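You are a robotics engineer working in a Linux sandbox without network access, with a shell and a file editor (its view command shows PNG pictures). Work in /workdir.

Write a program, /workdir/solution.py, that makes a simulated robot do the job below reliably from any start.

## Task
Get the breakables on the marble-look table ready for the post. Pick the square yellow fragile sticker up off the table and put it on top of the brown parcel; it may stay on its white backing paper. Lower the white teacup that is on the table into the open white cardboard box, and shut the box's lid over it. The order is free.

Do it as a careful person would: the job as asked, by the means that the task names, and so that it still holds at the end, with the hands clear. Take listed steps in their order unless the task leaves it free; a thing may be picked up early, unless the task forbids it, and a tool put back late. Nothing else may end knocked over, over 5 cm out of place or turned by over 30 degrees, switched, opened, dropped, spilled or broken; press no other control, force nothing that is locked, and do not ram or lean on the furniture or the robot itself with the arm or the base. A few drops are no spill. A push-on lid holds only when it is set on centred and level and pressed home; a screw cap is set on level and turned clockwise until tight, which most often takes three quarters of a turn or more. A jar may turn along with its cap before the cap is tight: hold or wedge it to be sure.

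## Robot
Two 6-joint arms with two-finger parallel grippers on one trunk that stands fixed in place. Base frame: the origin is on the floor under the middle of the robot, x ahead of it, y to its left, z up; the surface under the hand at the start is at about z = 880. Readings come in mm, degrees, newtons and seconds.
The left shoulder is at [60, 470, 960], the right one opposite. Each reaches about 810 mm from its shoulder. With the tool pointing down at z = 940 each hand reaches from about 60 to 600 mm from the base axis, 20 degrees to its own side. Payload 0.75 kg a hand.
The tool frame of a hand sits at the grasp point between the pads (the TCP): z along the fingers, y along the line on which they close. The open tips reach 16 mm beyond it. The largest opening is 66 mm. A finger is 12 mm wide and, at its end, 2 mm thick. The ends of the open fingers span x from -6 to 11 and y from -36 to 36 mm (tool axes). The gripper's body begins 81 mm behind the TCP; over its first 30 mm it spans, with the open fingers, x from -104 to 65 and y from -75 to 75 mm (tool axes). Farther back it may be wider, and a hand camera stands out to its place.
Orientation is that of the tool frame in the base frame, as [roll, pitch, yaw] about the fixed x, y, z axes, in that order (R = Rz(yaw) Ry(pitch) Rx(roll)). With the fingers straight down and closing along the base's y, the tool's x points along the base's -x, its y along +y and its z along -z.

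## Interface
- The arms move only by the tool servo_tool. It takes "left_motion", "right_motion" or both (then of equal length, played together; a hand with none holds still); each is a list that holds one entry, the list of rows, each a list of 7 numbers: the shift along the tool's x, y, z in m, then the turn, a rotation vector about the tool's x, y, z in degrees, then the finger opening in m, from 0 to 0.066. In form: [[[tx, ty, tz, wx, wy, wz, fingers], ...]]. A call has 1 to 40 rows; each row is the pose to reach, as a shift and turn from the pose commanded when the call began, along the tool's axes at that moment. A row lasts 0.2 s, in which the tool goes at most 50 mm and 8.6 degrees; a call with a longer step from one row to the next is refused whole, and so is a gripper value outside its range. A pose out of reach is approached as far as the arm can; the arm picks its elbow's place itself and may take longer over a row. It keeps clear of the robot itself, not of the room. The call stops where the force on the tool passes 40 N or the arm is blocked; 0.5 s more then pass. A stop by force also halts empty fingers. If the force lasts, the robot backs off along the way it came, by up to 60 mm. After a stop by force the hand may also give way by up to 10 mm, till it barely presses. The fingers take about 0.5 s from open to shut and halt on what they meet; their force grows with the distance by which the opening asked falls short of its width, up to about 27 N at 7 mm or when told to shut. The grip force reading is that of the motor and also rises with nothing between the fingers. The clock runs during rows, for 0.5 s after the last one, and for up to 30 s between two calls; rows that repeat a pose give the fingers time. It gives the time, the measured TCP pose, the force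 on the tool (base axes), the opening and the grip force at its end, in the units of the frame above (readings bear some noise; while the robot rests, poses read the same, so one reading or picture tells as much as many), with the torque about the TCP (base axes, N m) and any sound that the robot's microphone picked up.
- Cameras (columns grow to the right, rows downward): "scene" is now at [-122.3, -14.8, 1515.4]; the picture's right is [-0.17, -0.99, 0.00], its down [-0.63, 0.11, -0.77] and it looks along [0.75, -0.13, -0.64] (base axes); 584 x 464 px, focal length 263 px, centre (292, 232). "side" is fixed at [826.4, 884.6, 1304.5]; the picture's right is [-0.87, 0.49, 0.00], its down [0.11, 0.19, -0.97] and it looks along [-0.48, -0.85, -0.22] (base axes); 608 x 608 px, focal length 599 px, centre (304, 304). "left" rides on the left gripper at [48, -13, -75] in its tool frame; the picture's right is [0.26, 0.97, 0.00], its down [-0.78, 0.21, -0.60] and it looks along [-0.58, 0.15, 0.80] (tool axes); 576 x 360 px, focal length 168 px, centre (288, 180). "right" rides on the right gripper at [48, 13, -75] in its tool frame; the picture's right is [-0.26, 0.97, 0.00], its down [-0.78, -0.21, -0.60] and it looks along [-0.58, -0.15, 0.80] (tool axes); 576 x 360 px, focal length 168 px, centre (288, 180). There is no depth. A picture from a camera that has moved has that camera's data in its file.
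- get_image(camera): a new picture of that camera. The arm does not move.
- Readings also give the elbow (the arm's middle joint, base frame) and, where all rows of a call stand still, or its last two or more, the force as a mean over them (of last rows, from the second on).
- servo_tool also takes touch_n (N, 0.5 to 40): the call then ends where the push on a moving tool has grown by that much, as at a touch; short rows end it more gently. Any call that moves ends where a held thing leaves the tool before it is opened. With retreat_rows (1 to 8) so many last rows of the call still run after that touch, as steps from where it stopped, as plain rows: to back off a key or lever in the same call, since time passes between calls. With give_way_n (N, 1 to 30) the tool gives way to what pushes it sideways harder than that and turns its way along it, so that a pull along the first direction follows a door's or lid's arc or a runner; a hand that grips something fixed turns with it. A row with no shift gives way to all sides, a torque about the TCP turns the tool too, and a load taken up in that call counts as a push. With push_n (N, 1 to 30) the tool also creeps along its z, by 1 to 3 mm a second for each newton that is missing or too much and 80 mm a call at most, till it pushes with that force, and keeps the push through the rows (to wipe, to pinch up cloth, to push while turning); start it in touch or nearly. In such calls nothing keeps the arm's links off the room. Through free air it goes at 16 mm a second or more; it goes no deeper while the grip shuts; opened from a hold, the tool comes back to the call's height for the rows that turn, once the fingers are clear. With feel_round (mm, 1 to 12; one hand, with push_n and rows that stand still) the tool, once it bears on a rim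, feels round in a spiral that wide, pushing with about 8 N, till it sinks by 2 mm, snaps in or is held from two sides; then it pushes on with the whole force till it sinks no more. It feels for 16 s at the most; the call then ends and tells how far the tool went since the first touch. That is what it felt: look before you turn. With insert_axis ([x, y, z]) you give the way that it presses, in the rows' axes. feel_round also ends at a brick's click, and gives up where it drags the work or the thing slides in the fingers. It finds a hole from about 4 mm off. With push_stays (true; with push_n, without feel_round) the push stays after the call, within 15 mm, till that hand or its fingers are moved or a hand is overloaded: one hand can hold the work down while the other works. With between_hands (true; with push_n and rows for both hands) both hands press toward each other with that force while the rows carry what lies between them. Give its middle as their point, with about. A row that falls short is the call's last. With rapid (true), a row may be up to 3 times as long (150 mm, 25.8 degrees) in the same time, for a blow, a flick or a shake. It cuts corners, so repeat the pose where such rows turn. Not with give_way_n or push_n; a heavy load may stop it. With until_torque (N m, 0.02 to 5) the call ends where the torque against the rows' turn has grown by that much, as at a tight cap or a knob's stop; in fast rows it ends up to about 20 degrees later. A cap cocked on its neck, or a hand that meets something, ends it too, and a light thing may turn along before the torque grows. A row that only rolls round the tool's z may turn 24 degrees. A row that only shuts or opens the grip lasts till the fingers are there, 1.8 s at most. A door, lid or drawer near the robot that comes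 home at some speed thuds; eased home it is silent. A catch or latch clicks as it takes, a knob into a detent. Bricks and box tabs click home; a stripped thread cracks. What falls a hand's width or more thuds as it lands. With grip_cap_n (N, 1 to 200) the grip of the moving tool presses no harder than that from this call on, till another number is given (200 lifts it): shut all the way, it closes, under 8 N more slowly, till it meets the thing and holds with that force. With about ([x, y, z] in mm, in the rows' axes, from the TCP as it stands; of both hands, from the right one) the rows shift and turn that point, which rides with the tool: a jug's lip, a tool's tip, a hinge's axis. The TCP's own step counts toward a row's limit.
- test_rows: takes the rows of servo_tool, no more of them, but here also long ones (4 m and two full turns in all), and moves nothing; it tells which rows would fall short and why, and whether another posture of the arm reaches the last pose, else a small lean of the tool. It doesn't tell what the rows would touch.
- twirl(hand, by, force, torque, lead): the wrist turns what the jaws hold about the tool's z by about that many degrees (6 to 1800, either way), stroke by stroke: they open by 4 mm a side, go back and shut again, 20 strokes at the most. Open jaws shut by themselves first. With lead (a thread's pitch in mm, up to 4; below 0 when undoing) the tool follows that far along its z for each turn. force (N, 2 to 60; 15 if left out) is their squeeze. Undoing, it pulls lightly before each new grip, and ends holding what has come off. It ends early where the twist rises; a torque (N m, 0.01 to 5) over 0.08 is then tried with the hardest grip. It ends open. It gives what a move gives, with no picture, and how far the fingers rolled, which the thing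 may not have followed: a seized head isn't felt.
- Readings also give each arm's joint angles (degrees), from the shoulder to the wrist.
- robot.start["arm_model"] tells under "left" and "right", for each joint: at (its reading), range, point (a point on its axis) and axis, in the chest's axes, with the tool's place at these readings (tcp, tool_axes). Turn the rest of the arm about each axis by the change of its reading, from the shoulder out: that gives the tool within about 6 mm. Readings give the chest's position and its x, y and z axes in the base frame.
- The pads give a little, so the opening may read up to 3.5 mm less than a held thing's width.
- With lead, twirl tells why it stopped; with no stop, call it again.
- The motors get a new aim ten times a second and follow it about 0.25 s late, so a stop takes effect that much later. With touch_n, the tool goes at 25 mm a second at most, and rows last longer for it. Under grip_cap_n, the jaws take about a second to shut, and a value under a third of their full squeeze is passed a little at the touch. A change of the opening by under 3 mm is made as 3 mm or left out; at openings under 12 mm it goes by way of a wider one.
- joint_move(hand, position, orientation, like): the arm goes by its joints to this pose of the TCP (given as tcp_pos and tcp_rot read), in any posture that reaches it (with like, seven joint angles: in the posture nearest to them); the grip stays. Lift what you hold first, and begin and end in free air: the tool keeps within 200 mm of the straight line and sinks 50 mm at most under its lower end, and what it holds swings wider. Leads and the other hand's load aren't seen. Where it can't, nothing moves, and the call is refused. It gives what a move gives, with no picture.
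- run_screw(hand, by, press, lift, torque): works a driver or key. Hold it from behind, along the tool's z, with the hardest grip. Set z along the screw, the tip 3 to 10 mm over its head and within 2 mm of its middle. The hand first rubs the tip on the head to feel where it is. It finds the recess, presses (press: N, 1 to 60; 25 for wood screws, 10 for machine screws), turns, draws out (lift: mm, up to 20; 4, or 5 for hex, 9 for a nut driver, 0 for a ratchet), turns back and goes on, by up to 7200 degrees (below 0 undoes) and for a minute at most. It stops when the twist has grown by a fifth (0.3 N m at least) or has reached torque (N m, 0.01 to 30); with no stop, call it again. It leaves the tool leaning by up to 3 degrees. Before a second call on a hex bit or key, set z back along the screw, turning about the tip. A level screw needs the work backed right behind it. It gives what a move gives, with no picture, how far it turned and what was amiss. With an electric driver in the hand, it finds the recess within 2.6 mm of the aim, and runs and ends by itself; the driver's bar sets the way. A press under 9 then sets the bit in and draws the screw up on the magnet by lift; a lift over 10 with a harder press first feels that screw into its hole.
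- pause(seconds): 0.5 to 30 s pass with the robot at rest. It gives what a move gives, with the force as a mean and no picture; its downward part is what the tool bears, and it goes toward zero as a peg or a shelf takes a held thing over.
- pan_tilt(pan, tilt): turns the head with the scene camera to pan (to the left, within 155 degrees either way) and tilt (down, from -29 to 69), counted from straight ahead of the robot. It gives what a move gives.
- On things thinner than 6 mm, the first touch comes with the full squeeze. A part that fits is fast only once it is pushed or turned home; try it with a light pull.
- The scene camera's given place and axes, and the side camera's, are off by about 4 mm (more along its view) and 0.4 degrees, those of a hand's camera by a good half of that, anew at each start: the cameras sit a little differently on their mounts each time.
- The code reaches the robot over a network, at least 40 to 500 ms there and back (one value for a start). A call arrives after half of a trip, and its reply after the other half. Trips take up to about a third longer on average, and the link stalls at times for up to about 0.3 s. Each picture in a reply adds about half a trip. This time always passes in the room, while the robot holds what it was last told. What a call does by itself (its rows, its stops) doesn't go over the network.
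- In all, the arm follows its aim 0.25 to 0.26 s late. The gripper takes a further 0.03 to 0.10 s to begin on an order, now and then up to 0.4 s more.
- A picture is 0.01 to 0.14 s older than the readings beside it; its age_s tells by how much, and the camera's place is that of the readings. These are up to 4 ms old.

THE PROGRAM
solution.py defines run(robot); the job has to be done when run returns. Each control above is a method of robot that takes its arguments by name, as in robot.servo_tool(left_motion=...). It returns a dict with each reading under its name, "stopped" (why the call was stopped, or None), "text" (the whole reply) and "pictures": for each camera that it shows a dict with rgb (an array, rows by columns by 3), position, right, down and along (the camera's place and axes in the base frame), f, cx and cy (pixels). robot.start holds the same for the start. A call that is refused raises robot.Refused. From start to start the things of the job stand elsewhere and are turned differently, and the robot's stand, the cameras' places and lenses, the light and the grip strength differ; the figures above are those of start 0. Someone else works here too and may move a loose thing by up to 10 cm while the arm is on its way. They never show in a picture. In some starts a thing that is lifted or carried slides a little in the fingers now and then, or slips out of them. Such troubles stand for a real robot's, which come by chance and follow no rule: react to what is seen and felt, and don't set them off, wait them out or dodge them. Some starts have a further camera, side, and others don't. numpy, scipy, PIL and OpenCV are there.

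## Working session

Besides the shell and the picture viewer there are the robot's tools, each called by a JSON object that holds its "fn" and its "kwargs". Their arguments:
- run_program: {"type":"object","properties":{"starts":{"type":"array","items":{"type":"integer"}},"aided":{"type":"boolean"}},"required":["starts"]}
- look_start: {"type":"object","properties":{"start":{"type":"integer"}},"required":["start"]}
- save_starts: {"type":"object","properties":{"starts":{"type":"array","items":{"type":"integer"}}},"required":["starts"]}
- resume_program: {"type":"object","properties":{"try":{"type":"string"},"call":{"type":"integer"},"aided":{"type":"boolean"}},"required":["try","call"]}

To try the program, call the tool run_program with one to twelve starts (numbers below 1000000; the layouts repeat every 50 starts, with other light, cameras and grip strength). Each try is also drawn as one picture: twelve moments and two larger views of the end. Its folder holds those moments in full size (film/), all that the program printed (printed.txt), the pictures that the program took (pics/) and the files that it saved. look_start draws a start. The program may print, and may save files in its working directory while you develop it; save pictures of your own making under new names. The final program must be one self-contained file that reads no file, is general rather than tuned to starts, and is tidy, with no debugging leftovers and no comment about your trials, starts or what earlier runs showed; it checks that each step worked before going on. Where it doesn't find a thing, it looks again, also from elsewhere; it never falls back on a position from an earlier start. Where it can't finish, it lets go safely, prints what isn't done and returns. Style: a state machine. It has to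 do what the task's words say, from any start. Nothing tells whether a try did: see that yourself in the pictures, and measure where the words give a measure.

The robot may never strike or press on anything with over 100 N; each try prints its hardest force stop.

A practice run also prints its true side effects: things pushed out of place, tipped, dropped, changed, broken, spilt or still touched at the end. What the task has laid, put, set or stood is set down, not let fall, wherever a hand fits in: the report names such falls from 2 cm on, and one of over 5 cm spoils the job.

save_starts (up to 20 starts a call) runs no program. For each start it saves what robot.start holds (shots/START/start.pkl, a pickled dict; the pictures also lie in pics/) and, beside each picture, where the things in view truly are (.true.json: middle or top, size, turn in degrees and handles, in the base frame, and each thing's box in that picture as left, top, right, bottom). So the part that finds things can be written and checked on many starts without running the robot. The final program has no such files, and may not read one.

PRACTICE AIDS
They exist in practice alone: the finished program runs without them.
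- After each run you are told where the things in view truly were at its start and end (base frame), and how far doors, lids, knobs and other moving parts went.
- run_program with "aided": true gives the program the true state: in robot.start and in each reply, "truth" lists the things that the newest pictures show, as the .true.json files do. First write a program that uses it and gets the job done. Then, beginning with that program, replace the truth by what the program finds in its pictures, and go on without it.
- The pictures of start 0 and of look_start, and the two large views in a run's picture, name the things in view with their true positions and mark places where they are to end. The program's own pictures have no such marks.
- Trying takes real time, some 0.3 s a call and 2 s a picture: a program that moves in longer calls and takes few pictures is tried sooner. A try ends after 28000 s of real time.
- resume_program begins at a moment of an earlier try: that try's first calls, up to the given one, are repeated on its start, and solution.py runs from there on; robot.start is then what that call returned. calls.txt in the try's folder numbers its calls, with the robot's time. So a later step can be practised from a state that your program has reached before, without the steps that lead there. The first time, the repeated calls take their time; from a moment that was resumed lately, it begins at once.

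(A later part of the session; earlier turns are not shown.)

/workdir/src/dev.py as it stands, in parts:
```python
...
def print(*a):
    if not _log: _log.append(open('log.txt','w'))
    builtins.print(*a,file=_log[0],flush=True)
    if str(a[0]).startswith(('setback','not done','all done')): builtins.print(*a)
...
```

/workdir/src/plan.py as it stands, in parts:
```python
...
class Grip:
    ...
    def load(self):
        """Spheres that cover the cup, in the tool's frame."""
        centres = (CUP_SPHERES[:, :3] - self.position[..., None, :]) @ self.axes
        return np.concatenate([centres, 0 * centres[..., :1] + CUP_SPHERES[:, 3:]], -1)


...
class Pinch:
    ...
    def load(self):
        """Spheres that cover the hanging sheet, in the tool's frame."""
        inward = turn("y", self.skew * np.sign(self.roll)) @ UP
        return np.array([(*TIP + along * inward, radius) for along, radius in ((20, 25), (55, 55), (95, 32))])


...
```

```bash
cd /workdir && cat src/arm.py src/vision.py; cat src/drop_test.py; cat t36.py; cat devlib.py
```

```text
# ---------------------------------------------------------------- arms

# Spheres (x, y, z, radius) that cover the hand, in the tool's frame. A finger's y counts from its pad.
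FINGER_SPHERES = np.array([(x, r - 1, z, r) for z, r, xs in [
    (14, 3, (0, 5.5)), (5, 4.5, (-2, 7)), (-9, 7, (-4, 2.5, 9)), (-27, 11.5, (-7, 2.5, 12)),
    (-47, 15, (-11, 2.5, 16)), (-68, 15, (-9, 14))] for x in xs], float)
BODY_SPHERES = np.array(
    [(x, y, -91, 16) for x in (-11, 16) for y in np.linspace(-63, 63, 9)]
    + [(x, y, z, 7) for x in (-18, 23) for y in (-69, 69) for z in (-86, -98)]
    + [(-84, 0, -109, 31), (-50, 0, -118, 24)]
    + [(0, 0, z, 28) for z in (-118, -140, -162, -184)], float)
FOREARM_SPHERES = np.array(
    [(0, y, z, 22) for y in (-24, 0, 24) for z in (0, -28, -56, -84)]
    + [(0, 0, z, 22) for z in np.linspace(-112, -280, 7)], float)
UPPER_ARM_SPHERES = np.array([(0, 0, z, 32) for z in (160, 200, 240, 280, 305)], float)
FINGER_OUTLINE = np.array([(17.2, 23.5, -30.7), (7.8, 0.6, 17.9), (-2.3, 0.4, 17.3), (-25.6, 6.8, -47.5)])
TIP = np.array([2.5, 0.0, 16.0])


class Arm:
    """One arm. Its joints are [yaw, shoulder, elbow, forearm roll, wrist bend, hand roll].

    Plans are made in true joint angles. These differ from the motors' readings by `offset`,
    which the hand's camera measures, and the readings trail the command by a friction lag.
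    """

    LOW = np.array([-120.0, -85.0, 13.0, -165.0, 12.0, -168.0])
    HIGH = np.array([120.0, 78.0, 160.0, 165.0, 121.0, 168.0])
    SPAN, NEARLY_STRAIGHT, FRICTION = 589.0, 36.0, 9.0

    def __init__(self, robot, side):
        self.robot, self.side = robot, side
        model = robot.start["arm_model"][side]
        joints = np.array(model["point"], float)
        self.shoulder = joints[1] + robot.start["chest position"]
        self.upper = np.linalg.norm(joints[3] - joints[1])
        self.fore = np.linalg.norm(joints[5] - joints[3])
        self.hand = np.linalg.norm(model["tcp"] - joints[5])
        self.offset = np.zeros(6)
        self.lag_rising = np.array([0.3, 0.1, 0.5, -0.1, 0.0, 0.2])
        self.lag_falling = np.array([0.0, -1.6, 0.0, -0.3, -0.4, -0.1])
        self.read(robot.start)
        self.aim = self.reading.copy()
        self.opening = min(self.width, 66.0)
        self.load = np.zeros((0, 4))
        position, axes = self.pose()
        eye, eye_axes = camera_pose(robot.start["pictures"][side])
        self.stated_eye, self.eye_axes = (eye - position) @ axes, axes.T @ eye_axes
        self.eye = self.stated_eye

    def read(self, reply):
        position = np.array(reply[self.side + "_tcp_pos"], float)
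        axes = Rotation.from_euler("xyz", reply[self.side + "_tcp_rot"], degrees=True).as_matrix()
        self.reading = self.solve(position, axes)[0]
        self.force = np.array(reply[self.side + "_force"], float)
        self.width = reply[self.side + "_width"]
        self.text = reply["text"]

    def reading_at(self, eye, eye_axes):
        """The joint readings that go with the stated pose of the hand's camera."""
        axes = eye_axes @ self.eye_axes.T
        return self.solve(eye - axes @ self.stated_eye, axes)[0]

    @property
    def joints(self):
        return self.reading + self.offset

    def links(self, q):
        """Wrist position, forearm axes and tool axes."""
        yaw = turn("z", q[..., 0])
        forearm = yaw @ turn("y", q[..., 1] + q[..., 2]) @ turn("z", q[..., 3])
        wrist = self.shoulder + self.upper * (yaw @ turn("y", q[..., 1]))[..., 2] + self.fore * forearm[..., 2]
        return wrist, forearm, forearm @ turn("y", q[..., 4]) @ turn("z", q[..., 5])

    def pose(self, q=None):
        wrist, _, axes = self.links(self.joints if q is None else np.asarray(q))
        return wrist + self.hand * axes[..., 2], axes

    def solve(self, position, axes):
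        """Joints for a pose, and the room left to the nearest limit."""
        v = position - self.hand * axes[..., 2] - self.shoulder
        span = np.linalg.norm(v, axis=-1)
        elbow = np.arccos(np.clip((span ** 2 - self.upper ** 2 - self.fore ** 2) / (2 * self.upper * self.fore), -1, 1))
        lift = np.arctan2(np.hypot(v[..., 0], v[..., 1]), v[..., 2])
        lift = lift - np.arctan2(self.fore * np.sin(elbow), self.upper + self.fore * np.cos(elbow))
        yaw, lift, elbow = bearing(v), np.degrees(lift), np.degrees(elbow)
        m = np.swapaxes(turn("z", yaw) @ turn("y", lift + elbow), -1, -2) @ axes
        q = np.stack([yaw, lift, elbow, bearing(m[..., :, 2]), np.degrees(np.arccos(np.clip(m[..., 2, 2], -1, 1))),
                      bearing(m[..., 2, :] * [-1, 1, 1])], -1)
        return q, np.minimum((q - self.LOW) * [1, 1, 0.5, 1, 1, 1], self.HIGH - q).min(-1)

    def leaned(self, position, axes, pivot):
        """The pose tipped about the pivot toward the shoulder just enough to be in reach."""
        a, b = pivot - self.shoulder, position - self.hand * axes[..., 2] - pivot
        across = unit(np.cross(a, UP))
        along, sideways = (a * b).sum(-1), (a * np.cross(across, b)).sum(-1)
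        allowed = (self.SPAN ** 2 - (a * a).sum(-1) - (b * b).sum(-1)) / 2
        angle = np.arctan2(sideways, along) + np.arccos(np.clip(allowed / np.hypot(along, sideways), -1, 1))
        tip = from_vector(across * np.degrees(np.where(along > allowed, angle, 0))[..., None])
        return pivot + apply(tip, position - pivot), tip @ axes

    def spheres(self, q, opening, loaded=True):
        """Centres and radii of the spheres that cover the +y finger, the -y finger, the hand and the arm."""
        finger = FINGER_SPHERES + [0, opening / 2, 0, 0]
        local = np.vstack([finger, finger * [1, -1, 1, 1], BODY_SPHERES, [[*self.eye, 17]]] + [self.load] * loaded)
        wrist, forearm, axes = self.links(q)
        hand = (local[:, :3] + UP * self.hand) @ np.swapaxes(axes, -1, -2)
        arm = FOREARM_SPHERES[:, :3] @ np.swapaxes(forearm, -1, -2)
        elbow = wrist - self.fore * forearm[..., 2]
        upper = self.shoulder + UPPER_ARM_SPHERES[:, 2:3] * unit(elbow - self.shoulder)[..., None, :]
        centres = np.concatenate([wrist[..., None, :] + np.concatenate([hand, arm], -2), upper], -2)
        return centres, np.r_[local[:, 3], FOREARM_SPHERES[:, 3], UPPER_ARM_SPHERES[:, 3]]

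    def clearance(self, q, opening, obstacles, floor=TABLE, loaded=True):
        """Least gap to the obstacles and to the floor, which the fingers alone may touch."""
        centres, radii = self.spheres(q, opening, loaded)
        gap = (centres[..., 2] - radii - floor)[..., radii > 15].min(-1)
        for obstacle in obstacles:
            gap = np.minimum(gap, (obstacle.distance(centres) - radii).min(-1))
        return gap

    def between(self, start, end, step=22.0, swing=5.0):
        """Joint angles from start to end, between which the tool goes at most step mm and swing degrees."""
        dense = np.linspace(start, end, 13)
        position, axes = self.pose(dense)
        shift = np.linalg.norm(np.diff(position, axis=0), axis=1).max()
        angle = np.linalg.norm(to_vector(np.swapaxes(axes[:-1], 1, 2) @ axes[1:]), axis=1).max()
        count = int(np.ceil(12 * max(shift / step, angle / swing, 1e-3)))
        return np.linspace(start, end, count + 1)[1:]

    def line(self, position, axes=None, step=8.0, about=(0, 0, 0)):
        """Joint angles along which the tool's point `about` goes straight to its place in the given pose."""
        here, facing = self.pose()
        axes = facing if axes is None else axes
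        spin = to_vector(facing.T @ axes)
        start, end = here + facing @ about, position + axes @ about
        count = int(np.ceil(max(np.linalg.norm(end - start) / step, np.linalg.norm(spin) / 4, 1e-3)))
        share = np.arange(1, count + 1)[:, None] / count
        facings = facing @ from_vector(share * spin)
        path, room = self.solve(start + share * (end - start) - facings @ np.asarray(about, float), facings)
        if room.min() < -6:
            raise Setback("the %s hand cannot reach that far" % self.side)
        return path

    def follow(self, path, opening=None, hold=0, free=True):
        """Run through the joint angles, leading the joints by their friction. True if stopped.

        The lags are learnt from moves that end in free air; with free=None the force tells whether this one did.
        """
        readings = np.vstack([self.reading, np.asarray(path) - self.offset])
        lag, aims = self.aim - self.reading, []
        turned_at, rising = self.reading.copy(), np.zeros(6)
        for reading in readings[1:]:
            moved = reading - turned_at
            going = np.abs(moved) > 0.06
            rising = np.where(going, np.sign(moved), rising)
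            turned_at = np.where(going, reading, turned_at)
            lag = np.where(rising > 0, self.lag_rising, np.where(rising < 0, self.lag_falling, lag))
            aims.append(reading + lag)
        openings = np.linspace(self.opening, self.opening if opening is None else opening, len(aims) + 1)[1:]
        before = self.reading
        stopped = self.command(aims + aims[-1:] * hold, list(openings) + [openings[-1]] * hold)
        if not stopped and (self.force[2] < 0.8 * self.FRICTION if free is None else free):
            sliding = (self.reading - before) * rising > 0.15
            error = self.aim - self.reading - np.where(rising > 0, self.lag_rising, self.lag_falling)
            change = np.clip(np.where(sliding, error, 0), -1.5, 1.5)
            self.lag_rising += change * np.where(rising > 0, 1, 0.5)
            self.lag_falling += change * np.where(rising < 0, 1, 0.5)
        return stopped

    def command(self, aims, openings, patience=6):
        """Send joint aims as rows, split where a step is too long for one row. True if stopped.

        A nearly straight arm reads its own friction as a great force; after such a stop it goes on.
        """
        steps, last = [], self.aim
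        for aim, opening in zip(aims, openings):
            steps += [(q, opening) for q in self.between(last, aim, 42, 7.5)]
            last = aim
        for first in range(0, len(steps), 40):
            chunk = steps[first:first + 40]
            origin, frame = self.pose(self.aim)
            positions, axes = self.pose([q for q, _ in chunk])
            rows = np.column_stack([(positions - origin) @ frame / 1000, to_vector(frame.T @ axes),
                                    np.clip([w / 1000 for _, w in chunk], 0, 0.066)])
            reply = self.robot.servo_tool(**{self.side + "_motion": [rows.tolist()]})
            self.read(reply)
            if "out of reach" in reply["text"]:
                self.aim, self.opening = self.reading.copy(), chunk[-1][1]
                return True
            if reply["stopped"]:
                row, self.aim = self.progress([q for q, _ in chunk])
                self.opening = chunk[row][1]
                if "commanded pose is now the measured" in reply["text"]:
                    self.aim = self.reading.copy()
                if patience and "force" in reply["stopped"] and self.reading[2] < self.NEARLY_STRAIGHT:
                    return self.command(*zip(*steps[first + row:]), patience - 1)
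                return True
            self.aim, self.opening = chunk[-1]
        return False

    def progress(self, aims):
        """The row in which the tool stopped, and the command there: on the rows' way, as far along as the tool got."""
        way = np.vstack([np.linspace(a, b, 20) for a, b in zip([self.aim] + aims, aims)])
        nearest = np.linalg.norm(self.pose(way)[0] - self.pose(self.reading)[0], axis=1).argmin()
        return nearest // 20, way[nearest]

    def grip(self, opening):
        self.command([self.aim] * 4, [opening] * 4)

    def move(self, position, axes=None, opening=None, step=8.0, tolerance=2.0):
        """Go straight to a pose in free air and correct until the tool is there."""
        axes = self.pose()[1] if axes is None else axes
        for _ in range(4):
            if self.follow(self.line(position, axes, step), opening):
                raise Setback("the %s hand met something on its way" % self.side)
            if np.linalg.norm(self.pose()[0] - position) < tolerance:
                break

    def sink(self, pose_at, goal, slack=13.0, stride=12.0):
        """Lower the tool along pose_at(height) to the goal's height, or till it is held up. Returns its height.

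        It counts as held up when it trails its aim by the slack and bears more force than friction
        explains. Well above height 0, where no touch is expected, it has to trail further.
        """
        asked = height = self.pose()[0][2] - pose_at(0)[0][2]
        while height > goal + 1:
            step = np.clip((height - goal) / 2, 3, stride)
            path = [self.solve(*pose_at(asked - share * step))[0] for share in (0.33, 0.67, 1)]
            stopped = self.follow(path, free=None)
            asked -= step
            height = self.pose()[0][2] - pose_at(0)[0][2]
            pressing = self.force[2] > self.FRICTION
            if stopped or height - asked > (np.clip(slack + 1.5 * (height - 4), slack, 16) if pressing else 28):
                break
        return height

    def relax(self):
        """Stop pressing: aim where the joints' friction alone holds the arm."""
        self.command([self.reading + 0.7 * self.lag_rising + 0.3 * self.lag_falling], [self.opening])

    def shifted(self, q, shift):
        """Joint angles that hold the hand elsewhere, and lean it where the reach demands that."""
        position, axes = self.pose(q)
        return np.clip(self.solve(*self.leaned(position + shift, axes, position + shift))[0], self.LOW, self.HIGH)

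    def withdraw(self, obstacles):
        """Back out upward or along the fingers, whichever stays clearer of the things."""
        position, axes = self.pose()
        height = np.clip(TABLE + 170 - position[2], 30, 100)
        ways = [self.between(self.joints, self.shifted(self.joints, height * way), 8) for way in (UP, -axes[:, 2])]
        self.follow(max(ways, key=lambda way: np.minimum(self.clearance(way, self.opening, obstacles), 20).mean()))

    def route(self, goal, opening, obstacles):
        """A clear way to the goal's joint angles: straight, over the things, or first out from under one."""
        def gaps(path):
            return np.minimum(self.clearance(path, opening, obstacles), self.pose(path)[0][:, 2] - TABLE - 25)

        def way_out(q, aside, height):
            return [q] + [self.shifted(q, shift) for shift in (aside, aside + height * UP) if np.any(shift)]

        ends = np.array([self.joints, goal])
        least = min(*gaps(ends), 25) - 3
        asides = 50 * heading(np.arange(0, 360, 60)) + 25 * UP
        best = -np.inf, -np.inf, None
        for first, last in [(0, 0)] + [(aside, 0) for aside in asides] + [(0, aside) for aside in asides]:
            for up, down in sorted(itertools.product((0, 40, 80, 130, 190, 260), repeat=2), key=sum):
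                corners = way_out(ends[0], first, up) + way_out(goal, last, down)[::-1]
                path = np.vstack([self.between(a, b) for a, b in zip(corners, corners[1:])])
                gap = gaps(path)
                from_ends = np.linalg.norm(self.pose(path)[0][:, None] - self.pose(ends)[0], axis=2).min(1)
                spare = (gap - np.minimum(50, least + 0.3 * from_ends)).min()
                if spare >= 0:
                    return path
                if spare > best[0] + 2:
                    best = spare, gap.min(), path
            if best[1] >= min(least, 15):
                break
        if best[1] < min(least, 3):
            raise Setback("no clear way for the %s arm" % self.side)
        return best[2]

    def travel(self, goal, obstacles, opening=None):
        if self.follow(self.route(goal, max(opening or 0, self.opening), obstacles), opening):
            raise Setback("the %s arm met something on its way" % self.side)


# ---------------------------------------------------------------- vision

def camera_pose(picture):
    axes = np.column_stack([picture["right"], picture["down"], picture["along"]])
    return np.array(picture["position"], float), Rotation.from_matrix(axes).as_matrix()


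def sample(image, pixels, order=1):
    return map_coordinates(image, [pixels[..., 1], pixels[..., 0]], order=order)


def edge_field(channels):
    """Per pixel, a complex number: twice the direction across the edge, and a strength up to 1."""
    total = 0
    for channel in channels:
        slope = cv2.Sobel(channel, cv2.CV_32F, 1, 0) + 1j * cv2.Sobel(channel, cv2.CV_32F, 0, 1)
        total = total + (slope / (np.median(np.abs(slope)) + 1e-3)) ** 2
    return total / (cv2.dilate(np.abs(total), np.ones((5, 5))) + 8)


def evidence(field, pixels, normal, reach):
    """How strongly edges of the right direction respond at these distances across the edgels."""
    across = np.stack([normal.real, normal.imag], -1)
    found = sample(field, pixels[:, None] + reach[:, None] * across[:, None])
    return np.maximum(2.5 * (found * np.conj(normal[:, None]) ** 2).real - 1.5 * np.abs(found), 0)


class View:
    """A picture, where its camera was, and which of its pixels the robot itself does not cover."""

    def __init__(self, picture, holder=None):
        self.holder = holder
        self.focal, self.middle = picture["f"], np.array([picture["cx"], picture["cy"]]) - 0.5
        self.fixed_pose = camera_pose(picture)
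        self.reading = holder.reading_at(*self.fixed_pose) if holder else None
        rgb = cv2.GaussianBlur(picture["rgb"].astype(np.float32), (0, 0), 0.6)
        rgb /= np.median(rgb[rgb[..., 2] >= np.percentile(rgb[..., 2], 65)], axis=0)
        red, blue, self.grey = rgb[..., 0], rgb[..., 2], rgb.mean(2)
        self.warmth = (red - blue) / (red + blue + 0.15)
        self.fields = {"all": edge_field([self.grey, cv2.GaussianBlur(red - blue, (0, 0), 0.7)]),
                       "warm": edge_field([np.clip(self.warmth, 0.1, 0.7) + self.warmth / 8])}
        self.free = np.ones_like(self.grey)

    def pose(self, change=0):
        """Position and axes of the camera; `change` is added to the joint offsets of the arm that holds it."""
        if not self.holder:
            return self.fixed_pose
        position, axes = self.holder.pose(self.reading + self.holder.offset + change)
        return position + axes @ self.holder.eye, axes @ self.holder.eye_axes

    def cover(self, centres, radii):
        """Mark the pixels in front of which these spheres stand."""
        height, width = self.grey.shape
        rows, columns = np.mgrid[1:height:3, 1:width:3]
        rays = unit(np.dstack([columns - self.middle[0], rows - self.middle[1], np.full(rows.shape, self.focal)]))
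        covered = np.zeros(rows.shape, bool)
        for centre, radius in zip(self.relative(centres), radii):
            if centre @ centre > radius ** 2:
                covered |= rays @ centre > np.sqrt(centre @ centre - radius ** 2)
        self.free *= cv2.resize((~covered).astype(np.float32), (width, height)) > 0.9

    def relative(self, points, change=0):
        position, axes = self.pose(change)
        return (points - position) @ axes

    def pixels(self, relative):
        return relative[..., :2] / np.maximum(relative[..., 2:], 1e-3) * self.focal + self.middle

    def project(self, relative_edgels):
        """Pixels of the edgels, and their normals in the picture as complex numbers."""
        pixels = self.pixels(relative_edgels)
        step = pixels[..., 1, :] - pixels[..., 0, :]
        normal = step[..., 1] - 1j * step[..., 0]
        return pixels[..., 0, :], normal / (np.abs(normal) + 1e-9)

    def shows(self, points, change=0):
        return sample(self.free, self.pixels(self.relative(points, change)), 0) > 0

    def align(self, channel, model, x, prior, widths, weight=30):
        """Move the unknowns x until model's edgels lie on the picture's edges, searching ever less widely.

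        prior is the information matrix of x about 0, and the edgels count as at most `weight`
        independent measurements. Returns x and its information matrix.
        """
        field = self.fields[channel] * self.free
        for width in np.repeat(widths, 3):
            pixels, normal = self.project(model(x))
            reach = np.arange(-2.5 * width - 1, 2.5 * width + 1.01, 0.5)
            weights = evidence(field, pixels, normal, reach) ** 2 * np.exp(-0.5 * (reach / width) ** 2)
            mass = weights.sum(1) + 1e-9
            miss = 1.3 * weights @ reach / mass
            trust = mass / (mass + 0.3) / (0.6 + 0.5 * width) ** 2 * min(weight / len(mass), 1)
            moved = np.array([self.pixels(model(x + nudge)[:, 0]) - pixels for nudge in np.eye(len(x)) * 0.05])
            slopes = (moved[..., 0] * normal.real + moved[..., 1] * normal.imag) / 0.05
            information = slopes * trust @ slopes.T + prior
            x = x + np.linalg.solve(information, slopes * trust @ miss - prior @ x)
        return x, information

    def support(self, channel, relative_edgels):
        """Per edgel, from 0 to 1, whether the picture has an edge there."""
        pixels, normal = self.project(relative_edgels)
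        found = evidence(self.fields[channel], pixels, normal, np.array([-1.0, 0.0, 1.0]))
        return np.minimum(2 * found.max(1), 1)

    def colour(self, thing):
        """1 where a pixel has the thing's colour, 0 where it has not, and in between where it is covered."""
        right = (self.warmth > thing.warmth[0]) & (self.warmth < thing.warmth[1]) & (self.grey > 0.18)
        return np.where(self.free > 0, right, 0.5).astype(np.float32)



Job.MOST_SETBACKS=3
_ji3=Job.__init__
def _jinit3(self,robot):
    _ji3(self,robot); self.done|={self.STICKER,self.LID}
Job.__init__=_jinit3
_carry=Job.carry_cup
def carry_cup(self):
    n=_D['drops']=_D.get('drops',0)+1
    if n>DROPS: return _carry(self)
    arm=self.arm; rng=np.random.default_rng(int(abs(self.robot.start['right_tcp_pos'][0])*10)+n)
    place=self.world.cup.place; p,a=self.hold.grip.pose(arm,place,rng.uniform(60,110))
    goal=np.array([340,-300,p[2]]); d=(goal-p); d*=min(1,40/np.linalg.norm(d))
    q=arm.solve(p+d,a@from_vector(rng.normal(0,14,3)*[1,1,0]))[0]
    try:
        arm.travel(q,self.world.obstacles())
    except Setback as e: print('drop move',e)
    arm.grip(7); arm.grip(0); spy(True)
    raise Setback('test drop')
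Job.carry_cup=carry_cup
Job.MOST_SETBACKS=6; DROPS=3
_gt=World.gauge_tilt
def _gtilt(self,view):
    t0=time.process_time(); _gt(self,view); c=self.cup
    print('   gauge',view.holder and view.holder.side,'tilt',c.tilt,c.place,'fallen',c.fallen,'%.1fs'%(time.process_time()-t0)); brief(_D['last'])
World.gauge_tilt=_gtilt
def push_lid(self): return None
Job.push_lid=push_lid
from devlib import *
run=sys.argv[1]; W,arms,T=run_world(run); ims=[]; c0=np.array(list(map(float,sys.argv[2:4]))+[0])
Cup.TILTS=(0,52,56,60,64,68,84)
for n in sys.argv[4:]:
    pic=pic_of(run,n); v=hand_view(pic,arms[1]) if 'right' in n else View(pic); cup=W.cup; out=[]; best=None
    for tilt in Cup.TILTS:
        cup.tip(tilt); W.put(cup,c0); t0=time.time()
        S=[W.sighting(v,cup,g).fit((4,2),(1,)) for g in guesses(v,cup,100 if v.holder else None,360,12)]
        s=max(S,key=lambda s:s.score); out.append(f'{tilt}:{s.score:.2f}#{S.index(s)}{s.place.round()}')
        if best is None or s.score>best[0]: best=s.score,draw(pic,[s],half=90,w=340)
    print(n,*out,'%.1fs'%(time.time()-t0)); ims.append(best[1])
ims+=[0*ims[0]]*(-len(ims)%4); cv2.imwrite('tmp.png',np.vstack([np.hstack(ims[i:i+4]) for i in range(0,len(ims),4)]))
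import numpy as np,cv2,time,sys,pickle,glob,json
for f in('head','geom','things','arm','vision','world','plan'): exec(open(f'/workdir/src/{f}.py').read())
np.set_printoptions(precision=1,suppress=True,linewidth=200)
from truthlib import load
from mont import mont
class Fake:
    def __init__(s,d): s.start=d
def arms_of(d):
    r=Fake(d); return [Arm(r,'left'),Arm(r,'right')]
def view_of(d,cam,arms):
    h={a.side:a for a in arms}.get(cam); v=View(d['pictures'][cam],h)
    for a in arms: v.cover(*a.spheres(a.joints,a.width))
    return v
def draw(pic,sights,c=None,half=200,w=480,free=None):
    v=sights[0].view; c=on_table(sights[0].place,(0,0,50)) if c is None else c
    rel=v.relative(c); uv=v.pixels(rel); k=w/(2*half*v.focal/rel[2]); M=np.array([[k,0,w/2-k*uv[0]],[0,k,w/2-k*uv[1]]])
    im=cv2.warpAffine(pic['rgb'][...,::-1],M,(w,w),flags=cv2.INTER_CUBIC); im=np.clip(255*(im/np.percentile(im,99.5))**.8,0,255).astype(np.uint8)
    fr=cv2.warpAffine(v.free,M,(w,w))<.5; im[fr]=im[fr]*.7+[60,0,0]
    for s,col in zip(sights,[(0,0,255),(0,200,0),(255,0,255),(0,255,255),(255,255,0)]):
        e,_=s.visible(s.thing.edges)
        for u in (v.pixels(s.relative(e[:,0]))-uv)*k+w/2: cv2.circle(im,tuple(u.round().astype(int)),1,col,-1)
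    return im
KINDS={'box':Box,'cup':Cup,'parcel':Parcel,'sticker':Sticker,'tape':Tape}

def world_of(s):
    d,T=load(s); r=Fake(d); arms=[Arm(r,'left'),Arm(r,'right')]; W=World(r,arms)
    for t in W.things:
        if t.name in T: W.put(t,np.r_[T[t.name],0][:3])
    return W,arms,d,T

def folder_of(run):
    run=run.rstrip('/'); return (glob.glob(f'/workdir/runs/{run}') or glob.glob(f'/workdir/runs/{run}*'))[0]
def pic_of(run,name):
    f=glob.glob(f'{folder_of(run)}/pics/{name}*.png')[0]; d=json.load(open(f[:-4]+'.json')); d['rgb']=cv2.imread(f)[...,::-1].copy(); return d
def run_world(run):
    folder=folder_of(run); s=int(folder.split('start')[-1])
    d,T=load(s if glob.glob(f'/workdir/shots/{s}') else s%50)
    for cam in('left','right'): d['pictures'][cam]=pic_of(run,'000_'+cam)
    r=Fake(d); arms=[Arm(r,'left'),Arm(r,'right')]; W=World(r,arms)
    for t in W.things:
        if t.name in T: W.put(t,np.r_[T[t.name],0][:3])
    return W,arms,T
def hand_view(pic,arm,width=66):
    v=View(pic,arm); arm.reading=v.reading; c,r=arm.spheres(arm.joints,width); v.cover(c,r+1.5); return v
```

```bash
cd /workdir && ls runs | tail -12; cat runs/040_start503/printed.txt | cut -c1-200 | head -80; ls runs/040_start503/pics | grep png | tr '\n' ' '
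```

```text
038_start510
038_start513
038_start517
038_start518
038_start519
039_start507
040_start500
040_start503
040_start507
040_start508
040_start517
040_start518
setback: test drop
setback: no way to stand the cup up
setback: no way to stand the cup up
setback: no way to stand the cup up
setback: the cup is not seen well enough
setback: the cup is not seen well enough
setback: no progress
not done: the cup in the box
000_left.png 000_right.png 000_scene.png 000_side.png 002_scene.png 005_right.png 006_scene.png 008_right.png 009_scene.png 012_right.png 013_scene.png 015_right.png 016_scene.png 019_right.png 020_scene.png 022_right.png 023_scene.png 033_side.png 038_side.png 045_scene.png 047_right.png 048_scene.png 051_right.png 052_scene.png 055_right.png 056_scene.png 062_scene.png 064_right.png 065_scene.png 067_right.png 068_scene.png 070_right.png 071_scene.png 073_right.png 074_scene.png 076_right.png 077_scene.png 079_right.png 080_scene.png 082_right.png 083_scene.png 088_scene.png 090_right.png 092_scene.png 094_right.png 095_scene.png 098_right.png 099_scene.png 104_scene.png 106_right.png 107_scene.png 109_right.png 110_scene.png 112_right.png 113_scene.png 115_right.png 116_scene.png 118_right.png 119_scene.png 121_right.png 122_scene.png 124_right.png 125_scene.png 127_right.png 128_scene.png 130_right.png 131_scene.png 136_scene.png 138_right.png 139_scene.png 141_right.png 142_scene.png 145_right.png 146_scene.png 148_right.png 149_scene.png 152_right.png 153_scene.png 158_scene.png 
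```

```bash
cd /workdir && cat src/dev.py; cat sub.py
```

```text
# ---- dev helpers
import builtins, pickle, time
np.set_printoptions(precision=1, suppress=True, linewidth=200)
_log=[]; _D={}
def print(*a):
    if not _log: _log.append(open('log.txt','w'))
    builtins.print(*a,file=_log[0],flush=True)
    if str(a[0]).startswith(('setback','not done','all done')): builtins.print(*a)
_cmd=Arm.command
def _command(self,aims,openings,*a,**o):
    if a: print('  RESUME',a,self.pose()[0],self.reading[2].round(),[l for l in self.text.split('\n') if 'stopped in' in l])
    s=_cmd(self,aims,openings,*a,**o); L=self.text.split('\n')
    print(f"  [{self.side[0]} {L[0]}] n={len(aims)} p={self.pose()[0]} c={self.pose(self.aim+self.offset)[0]-self.pose()[0]} q={self.joints.round()} F={self.force} w={self.width}",o or '',[l[:150] for l in L if not l.startswith(('t:','left_','right_','chest','head','left joints','right joints'))] or '')
    return s
Arm.command=_command
def simple(T):
    T={t['name']:t for t in T}; o={}
    if 'fragile sticker' in T:
        st=T['fragile sticker']; c=np.array(st['own_corners']); v=c[1]-c[3]
        o['sticker']=np.array([*st['centre'][:2],np.degrees(np.arctan2(v[1],v[0]))])
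    if 'small parcel' in T: p=T['small parcel']; o['parcel']=np.array([*p['centre'][:2],p['yaw']])
    if 'teacup' in T:
        c=T['teacup']; a=np.radians(c['yaw']); o['cup']=np.array([c['centre'][0]-13*np.cos(a),c['centre'][1]-13*np.sin(a),c['yaw']])
    if 'white mailer box lid' in T:
        l=T['white mailer box lid']; ax=l['axis']; yaw=np.degrees(np.arctan2(-ax[1],-ax[0]))
        a=np.radians(yaw); o['box']=np.array([l['pivot'][0]+65*np.sin(a),l['pivot'][1]-65*np.cos(a),yaw])
    if 'roll of warning tape' in T: o['tape']=np.array([*T['roll of warning tape']['centre'][:2],0])
    return o
def brief(d):
    T={t['name']:t for t in d.get('truth',[])}; o=[]
    for n in ('fragile sticker','small parcel') if _D['job'].chore==Job.STICKER else ('teacup','mailer box'):
        if n in T: o.append(' '.join(f"{k[0]}={T[n][k]}".replace('.0','').replace(', ',',') for k in('centre','own_corners','yaw','tilt') if k in T[n])+' |')
    if 'white mailer box lid' in T: o.append(f"lid {T['white mailer box lid']['now']}")
    if o: print('   TRUTH',*o)
def spy(light=False):
    r=_D['robot']
    if 'truth' not in r.start: return
    if light or _D.get('spy'): brief(r.get_image(camera='side' if 'side' in r.start['pictures'] else 'scene'))
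_ji=Job.__init__
def _jinit(self,robot):
    _D['robot']=robot; _D['job']=self; g=robot.get_image
    def gi(**k):
        d=g(**k); _D['truth']=simple(d.get('truth',[])); _D['last']=d; return d
    try: robot.get_image=gi
    except Exception as e: print('no wrap',e)
    _ji(self,robot); print('eyes',[a.eye-a.stated_eye for a in self.arms])
Job.__init__=_jinit
_si=World.sight
def _sight(self,view,thing,*a,**k):
    t0=time.process_time(); s=_si(self,view,thing,*a,**k); T=_D.get('truth',{}).get(thing.name)
    if s is None: print('   sight',view.holder.side if view.holder else 'scene',thing.name,'NONE',T)
    else: print('   sight',view.holder.side if view.holder else 'scene',thing.name+'*'*s.moved,s.place,'score %.2f share %.2f'%(s.score,s.share),'err',None if T is None else np.r_[(s.place-T)[:2],wrap(s.place[2]-T[2],thing.period)],'chg',s.change,'%.1fs'%(time.process_time()-t0))
    return s
World.sight=_sight
_gl=World.gauge_lid
def _glid(self,view):
    World.sight=_si
    try: _gl(self,view)
    finally: World.sight=_sight
World.gauge_lid=_glid
def sub(f,*pairs):
    s=open(f'/workdir/src/{f}.py').read()
    for a,b in zip(pairs[::2],pairs[1::2]):
        assert s.count(a)>=1,(f,a); s=s.replace(a,b)
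    open(f'/workdir/src/{f}.py','w').write(s)
def between(f,a,b,new):
    s=open(f'/workdir/src/{f}.py').read(); i=s.index(a); j=s.index(b,i) if b else len(s)
    open(f'/workdir/src/{f}.py','w').write(s[:i]+new+s[j:])
```

```bash
cd /workdir && grep -E "gauge|TRUTH|state|setback" runs/040_start503/log.txt | cut -c1-220 | head -70; cat crop.py
```

```text
state: survey
state: choose
state: find_box
state: find_handle
state: take_cup
state: find_handle
state: take_cup
   TRUTH c=[357,-161,931] y=78 t=5 | c=[517,-284,917] y=-70 t=0 | lid 105.0
state: carry_cup
   TRUTH c=[368,-153,909] y=108 t=58 | c=[517,-284,917] y=-70 t=0 | lid 105.0
setback: test drop
state: recover
state: survey
state: choose
state: find_box
state: find_fallen_cup
   gauge right tilt 0 [ 373.3 -206.8   74. ] fallen True 0.9s
   TRUTH c=[368,-153,909] y=108 t=58 | c=[517,-284,917] y=-70 t=0 | lid 105.0
   gauge right tilt 0 [ 373.3 -206.8   74. ] fallen True 1.0s
   TRUTH c=[368,-153,909] y=108 t=58 | c=[517,-284,917] y=-70 t=0 | lid 105.0
   gauge right tilt 55 [ 486.9 -281.8   42.6] fallen False 1.2s
   TRUTH c=[368,-153,909] y=108 t=58 | c=[517,-284,917] y=-70 t=0 | lid 105.0
state: right_cup
setback: no way to stand the cup up
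state: recover
state: survey
state: choose
state: find_box
state: find_fallen_cup
   gauge right tilt 55 [ 376.3 -301.2   20.1] fallen True 0.9s
   TRUTH c=[368,-153,909] y=108 t=58 | c=[517,-284,917] y=-70 t=0 | lid 105.0
   gauge right tilt 84 [ 440.7 -406.3   91.6] fallen False 0.9s
   TRUTH c=[368,-153,909] y=108 t=58 | c=[517,-284,917] y=-70 t=0 | lid 105.0
state: right_cup
state: find_fallen_cup
   gauge right tilt 84 [ 435.  -407.7   91.5] fallen True 0.9s
   TRUTH c=[368,-153,909] y=108 t=58 | c=[517,-284,917] y=-70 t=0 | lid 105.0
   gauge right tilt 55 [ 480.7 -309.   203.7] fallen False 0.9s
   TRUTH c=[368,-153,909] y=108 t=58 | c=[517,-284,917] y=-70 t=0 | lid 105.0
state: right_cup
state: find_fallen_cup
   gauge right tilt 84 [ 449.5 -309.5   22.5] fallen False 0.9s
   TRUTH c=[368,-153,909] y=108 t=58 | c=[517,-284,917] y=-70 t=0 | lid 105.0
state: right_cup
setback: no way to stand the cup up
state: recover
state: survey
state: choose
state: find_box
state: find_fallen_cup
   gauge right tilt 84 [ 450.3 -310.    22.3] fallen True 1.0s
   TRUTH c=[368,-153,909] y=108 t=58 | c=[517,-284,917] y=-70 t=0 | lid 105.0
   gauge right tilt 84 [ 450.3 -310.    22.3] fallen True 1.0s
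   TRUTH c=[368,-153,909] y=108 t=58 | c=[517,-284,917] y=-70 t=0 | lid 105.0
   gauge right tilt 84 [ 487.7 -260.3  202.5] fallen False 1.0s
   TRUTH c=[368,-153,909] y=108 t=58 | c=[517,-284,917] y=-70 t=0 | lid 105.0
state: right_cup
setback: no way to stand the cup up
state: recover
state: survey
state: choose
state: find_box
state: find_fallen_cup
   gauge right tilt 84 [ 421.1 -312.    21.5] fallen False 1.2s
   TRUTH c=[368,-153,909] y=108 t=58 | c=[517,-284,917] y=-70 t=0 | lid 105.0
state: right_cup
state: find_fallen_cup
   gauge right tilt 84 [ 559.7 -328.6  291.3] fallen False 0.9s
   TRUTH c=[368,-153,909] y=108 t=58 | c=[517,-284,917] y=-70 t=0 | lid 105.0
state: right_cup
import sys,glob,cv2,numpy as np,json
# crop.py run x y z half w names...
run=glob.glob(f'/workdir/runs/{sys.argv[1]}')[0]; A=list(map(float,sys.argv[2:6])); w=int(sys.argv[6]); ims=[]
for n in sys.argv[7:]:
    f=glob.glob(f'{run}/pics/{n}*.png')[0]; im=cv2.imread(f); im=(255*(im/im.max())**0.65).astype(np.uint8)
    d=json.load(open(f[:-4]+'.json')); v=np.array(A[:3])-d['position']; z=v@d['along']; cx=d['cx']+d['f']*(v@d['right'])/z; cy=d['cy']+d['f']*(v@d['down'])/z; k=w/(2*A[3]*d['f']/z)
    im=cv2.warpAffine(im,np.array([[k,0,w/2-k*cx],[0,k,w*.4-k*cy]]),(w,int(w*.8)),flags=cv2.INTER_CUBIC); cv2.putText(im,n,(4,14),0,.5,(0,255,255)); ims.append(im)
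n=max(1400//w,1); ims+=[0*ims[0]]*(-len(ims)%n if len(ims)>n else 0)
cv2.imwrite('/workdir/tmp.png',np.vstack([np.hstack(ims[i:i+n]) for i in range(0,len(ims),n)]))
```

```bash
cd /workdir && python3 crop.py 040_start503 368 -153 915 130 340 045_scene 047_right 051_right 055_right 038_side && python3 - <<'P'
import json
for n in ('047','051','055'):
    d=json.load(open(f'/workdir/runs/040_start503/pics/{n}_right.json')); print(n,d['position'],d['along'])
P
```

```text
047 [339.9, -236.6, 1157.6] [0.5527, 0.2481, -0.7955]
051 [304.1, -274.2, 1137.6] [0.4114, -0.0974, -0.9062]
055 [247.3, -186.8, 1122.9] [0.411, 0.2999, -0.8609]
```

View /workdir/tmp.png

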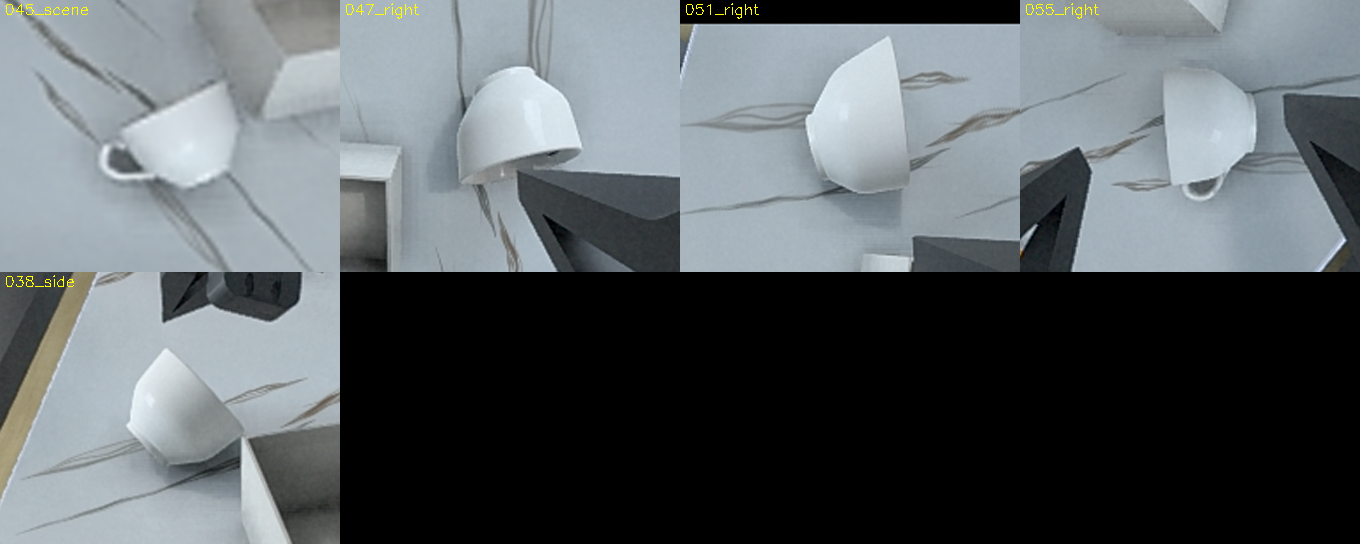

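```bash
cd /workdir && head -30 runs/040_start503/calls.txt | cut -c1-150; grep -n -B3 -A3 "gauge right" runs/040_start503/log.txt | head -30 | cut -c1-200; cat runs/040_start503/pics/047_right.json
```

```text
1 3.2 s servo_tool
2 3.3 s get_image
3 12.1 s servo_tool
4 12.1 s get_image
5 12.2 s get_image
6 14.7 s servo_tool
7 14.7 s get_image
8 14.9 s get_image
9 30.6 s servo_tool
10 30.7 s get_image
11 30.9 s get_image
12 33.0 s servo_tool
13 33.0 s get_image
14 33.2 s get_image
15 52.3 s servo_tool
16 52.4 s get_image
17 52.5 s get_image
18 54.0 s servo_tool
19 54.1 s get_image
20 54.2 s get_image
21 55.1 s servo_tool
22 56.2 s servo_tool
23 57.4 s servo_tool
24 58.6 s servo_tool
25 59.8 s servo_tool
26 61.0 s servo_tool
27 62.6 s servo_tool
28 64.5 s servo_tool
29 64.6 s get_image
30 66.2 s servo_tool
87-state: find_box
88-state: find_fallen_cup
89-  [r t: 81.8] n=17 p=[ 386.  -215.1 1084.1] c=[ 1.7  3.4 -1.1] q=[38. 22. 60. -1. 97. -1.] F=[-14.4 -11.   -8.5] w=65.9  
90:   gauge right tilt 0 [ 373.3 -206.8   74. ] fallen True 0.9s
91-   TRUTH c=[368,-153,909] y=108 t=58 | c=[517,-284,917] y=-70 t=0 | lid 105.0
92-   sight right cup NONE [ 372.  -165.4  108. ]
93-   sight scene parcel [390.  194.6  95.9] score 0.83 share 1.00 err [-0.  -7.4 -0.1] chg 0 0.0s
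--
96-   sight scene cup NONE [ 372.  -165.4  108. ]
97-   sight scene sticker [539.9 162.8  50.1] score 0.81 share 0.62 err [-10.1  -7.2 -87.3] chg 0 0.0s
98-  [r t: 88.1] n=21 p=[ 339.5 -276.7 1055.8] c=[-2.2 -0.4  4.5] q=[ 22.  -6. 103.  25.  65.  63.] F=[12.3  5.8  4.3] w=65.9  
99:   gauge right tilt 0 [ 373.3 -206.8   74. ] fallen True 1.0s
100-   TRUTH c=[368,-153,909] y=108 t=58 | c=[517,-284,917] y=-70 t=0 | lid 105.0
101-   sight right cup NONE [ 372.  -165.4  108. ]
102-   sight scene parcel [390.  194.6  95.9] score 0.83 share 1.00 err [-0.  -7.4 -0.1] chg 0 0.0s
--
105-   sight scene cup NONE [ 372.  -165.4  108. ]
106-   sight scene sticker [539.9 162.8  50.1] score 0.82 share 0.62 err [-10.1  -7.2 -87.2] chg 0 0.0s
107-  [r t: 98.4] n=40 p=[ 287.2 -162.5 1046.2] c=[ 1.7  1.6 -0.3] q=[ 75.  15.  89. -45.  85. -46.] F=[ -3.4 -13.5  -4.7] w=65.9  
108:   gauge right tilt 55 [ 486.9 -281.8   42.6] fallen False 1.2s
109-   TRUTH c=[368,-153,909] y=108 t=58 | c=[517,-284,917] y=-70 t=0 | lid 105.0
110-   sight right cup [ 486.7 -281.9   43.1] score 0.85 share 0.39 err [ 114.7 -116.5  -64.9] chg [-0.   0.1  0.2  0.3  0.2 -0.4] 0.2s
111-   sight scene parcel [390.  194.6  95.9] score 0.83 share 1.00 err [-0.  -7.4 -0.1] chg 0 0.0s
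--
129-state: find_box
130-state: find_fallen_cup
131-  [r t: 114.0] n=13 p=[ 390.9 -302.6 1077.5] c=[ 0.8  1.  -4.4] q=[27. 13. 73.  0. 93. 89.] F=[ 0.5 -0.2  5.2] w=65.9  
132:   gauge right tilt 55 [ 376.3 -301.2   20.1] fallen True 0.9s
133-   TRUTH c=[368,-153,909] y=108 t=58 | c=[517,-284,917] y=-70 t=0 | lid 105.0
134-   sight right cup NONE [ 372.  -165.4  108. ]
{"position": [339.9, -236.6, 1157.6], "right": [-0.4195, 0.9078, -0.0084], "down": [0.7201, 0.3383, 0.6058], "along": [0.5527, 0.2481, -0.7955], "f": 168.4, "cx": 288.0, "cy": 180.0, "age_s": 0.042}
```

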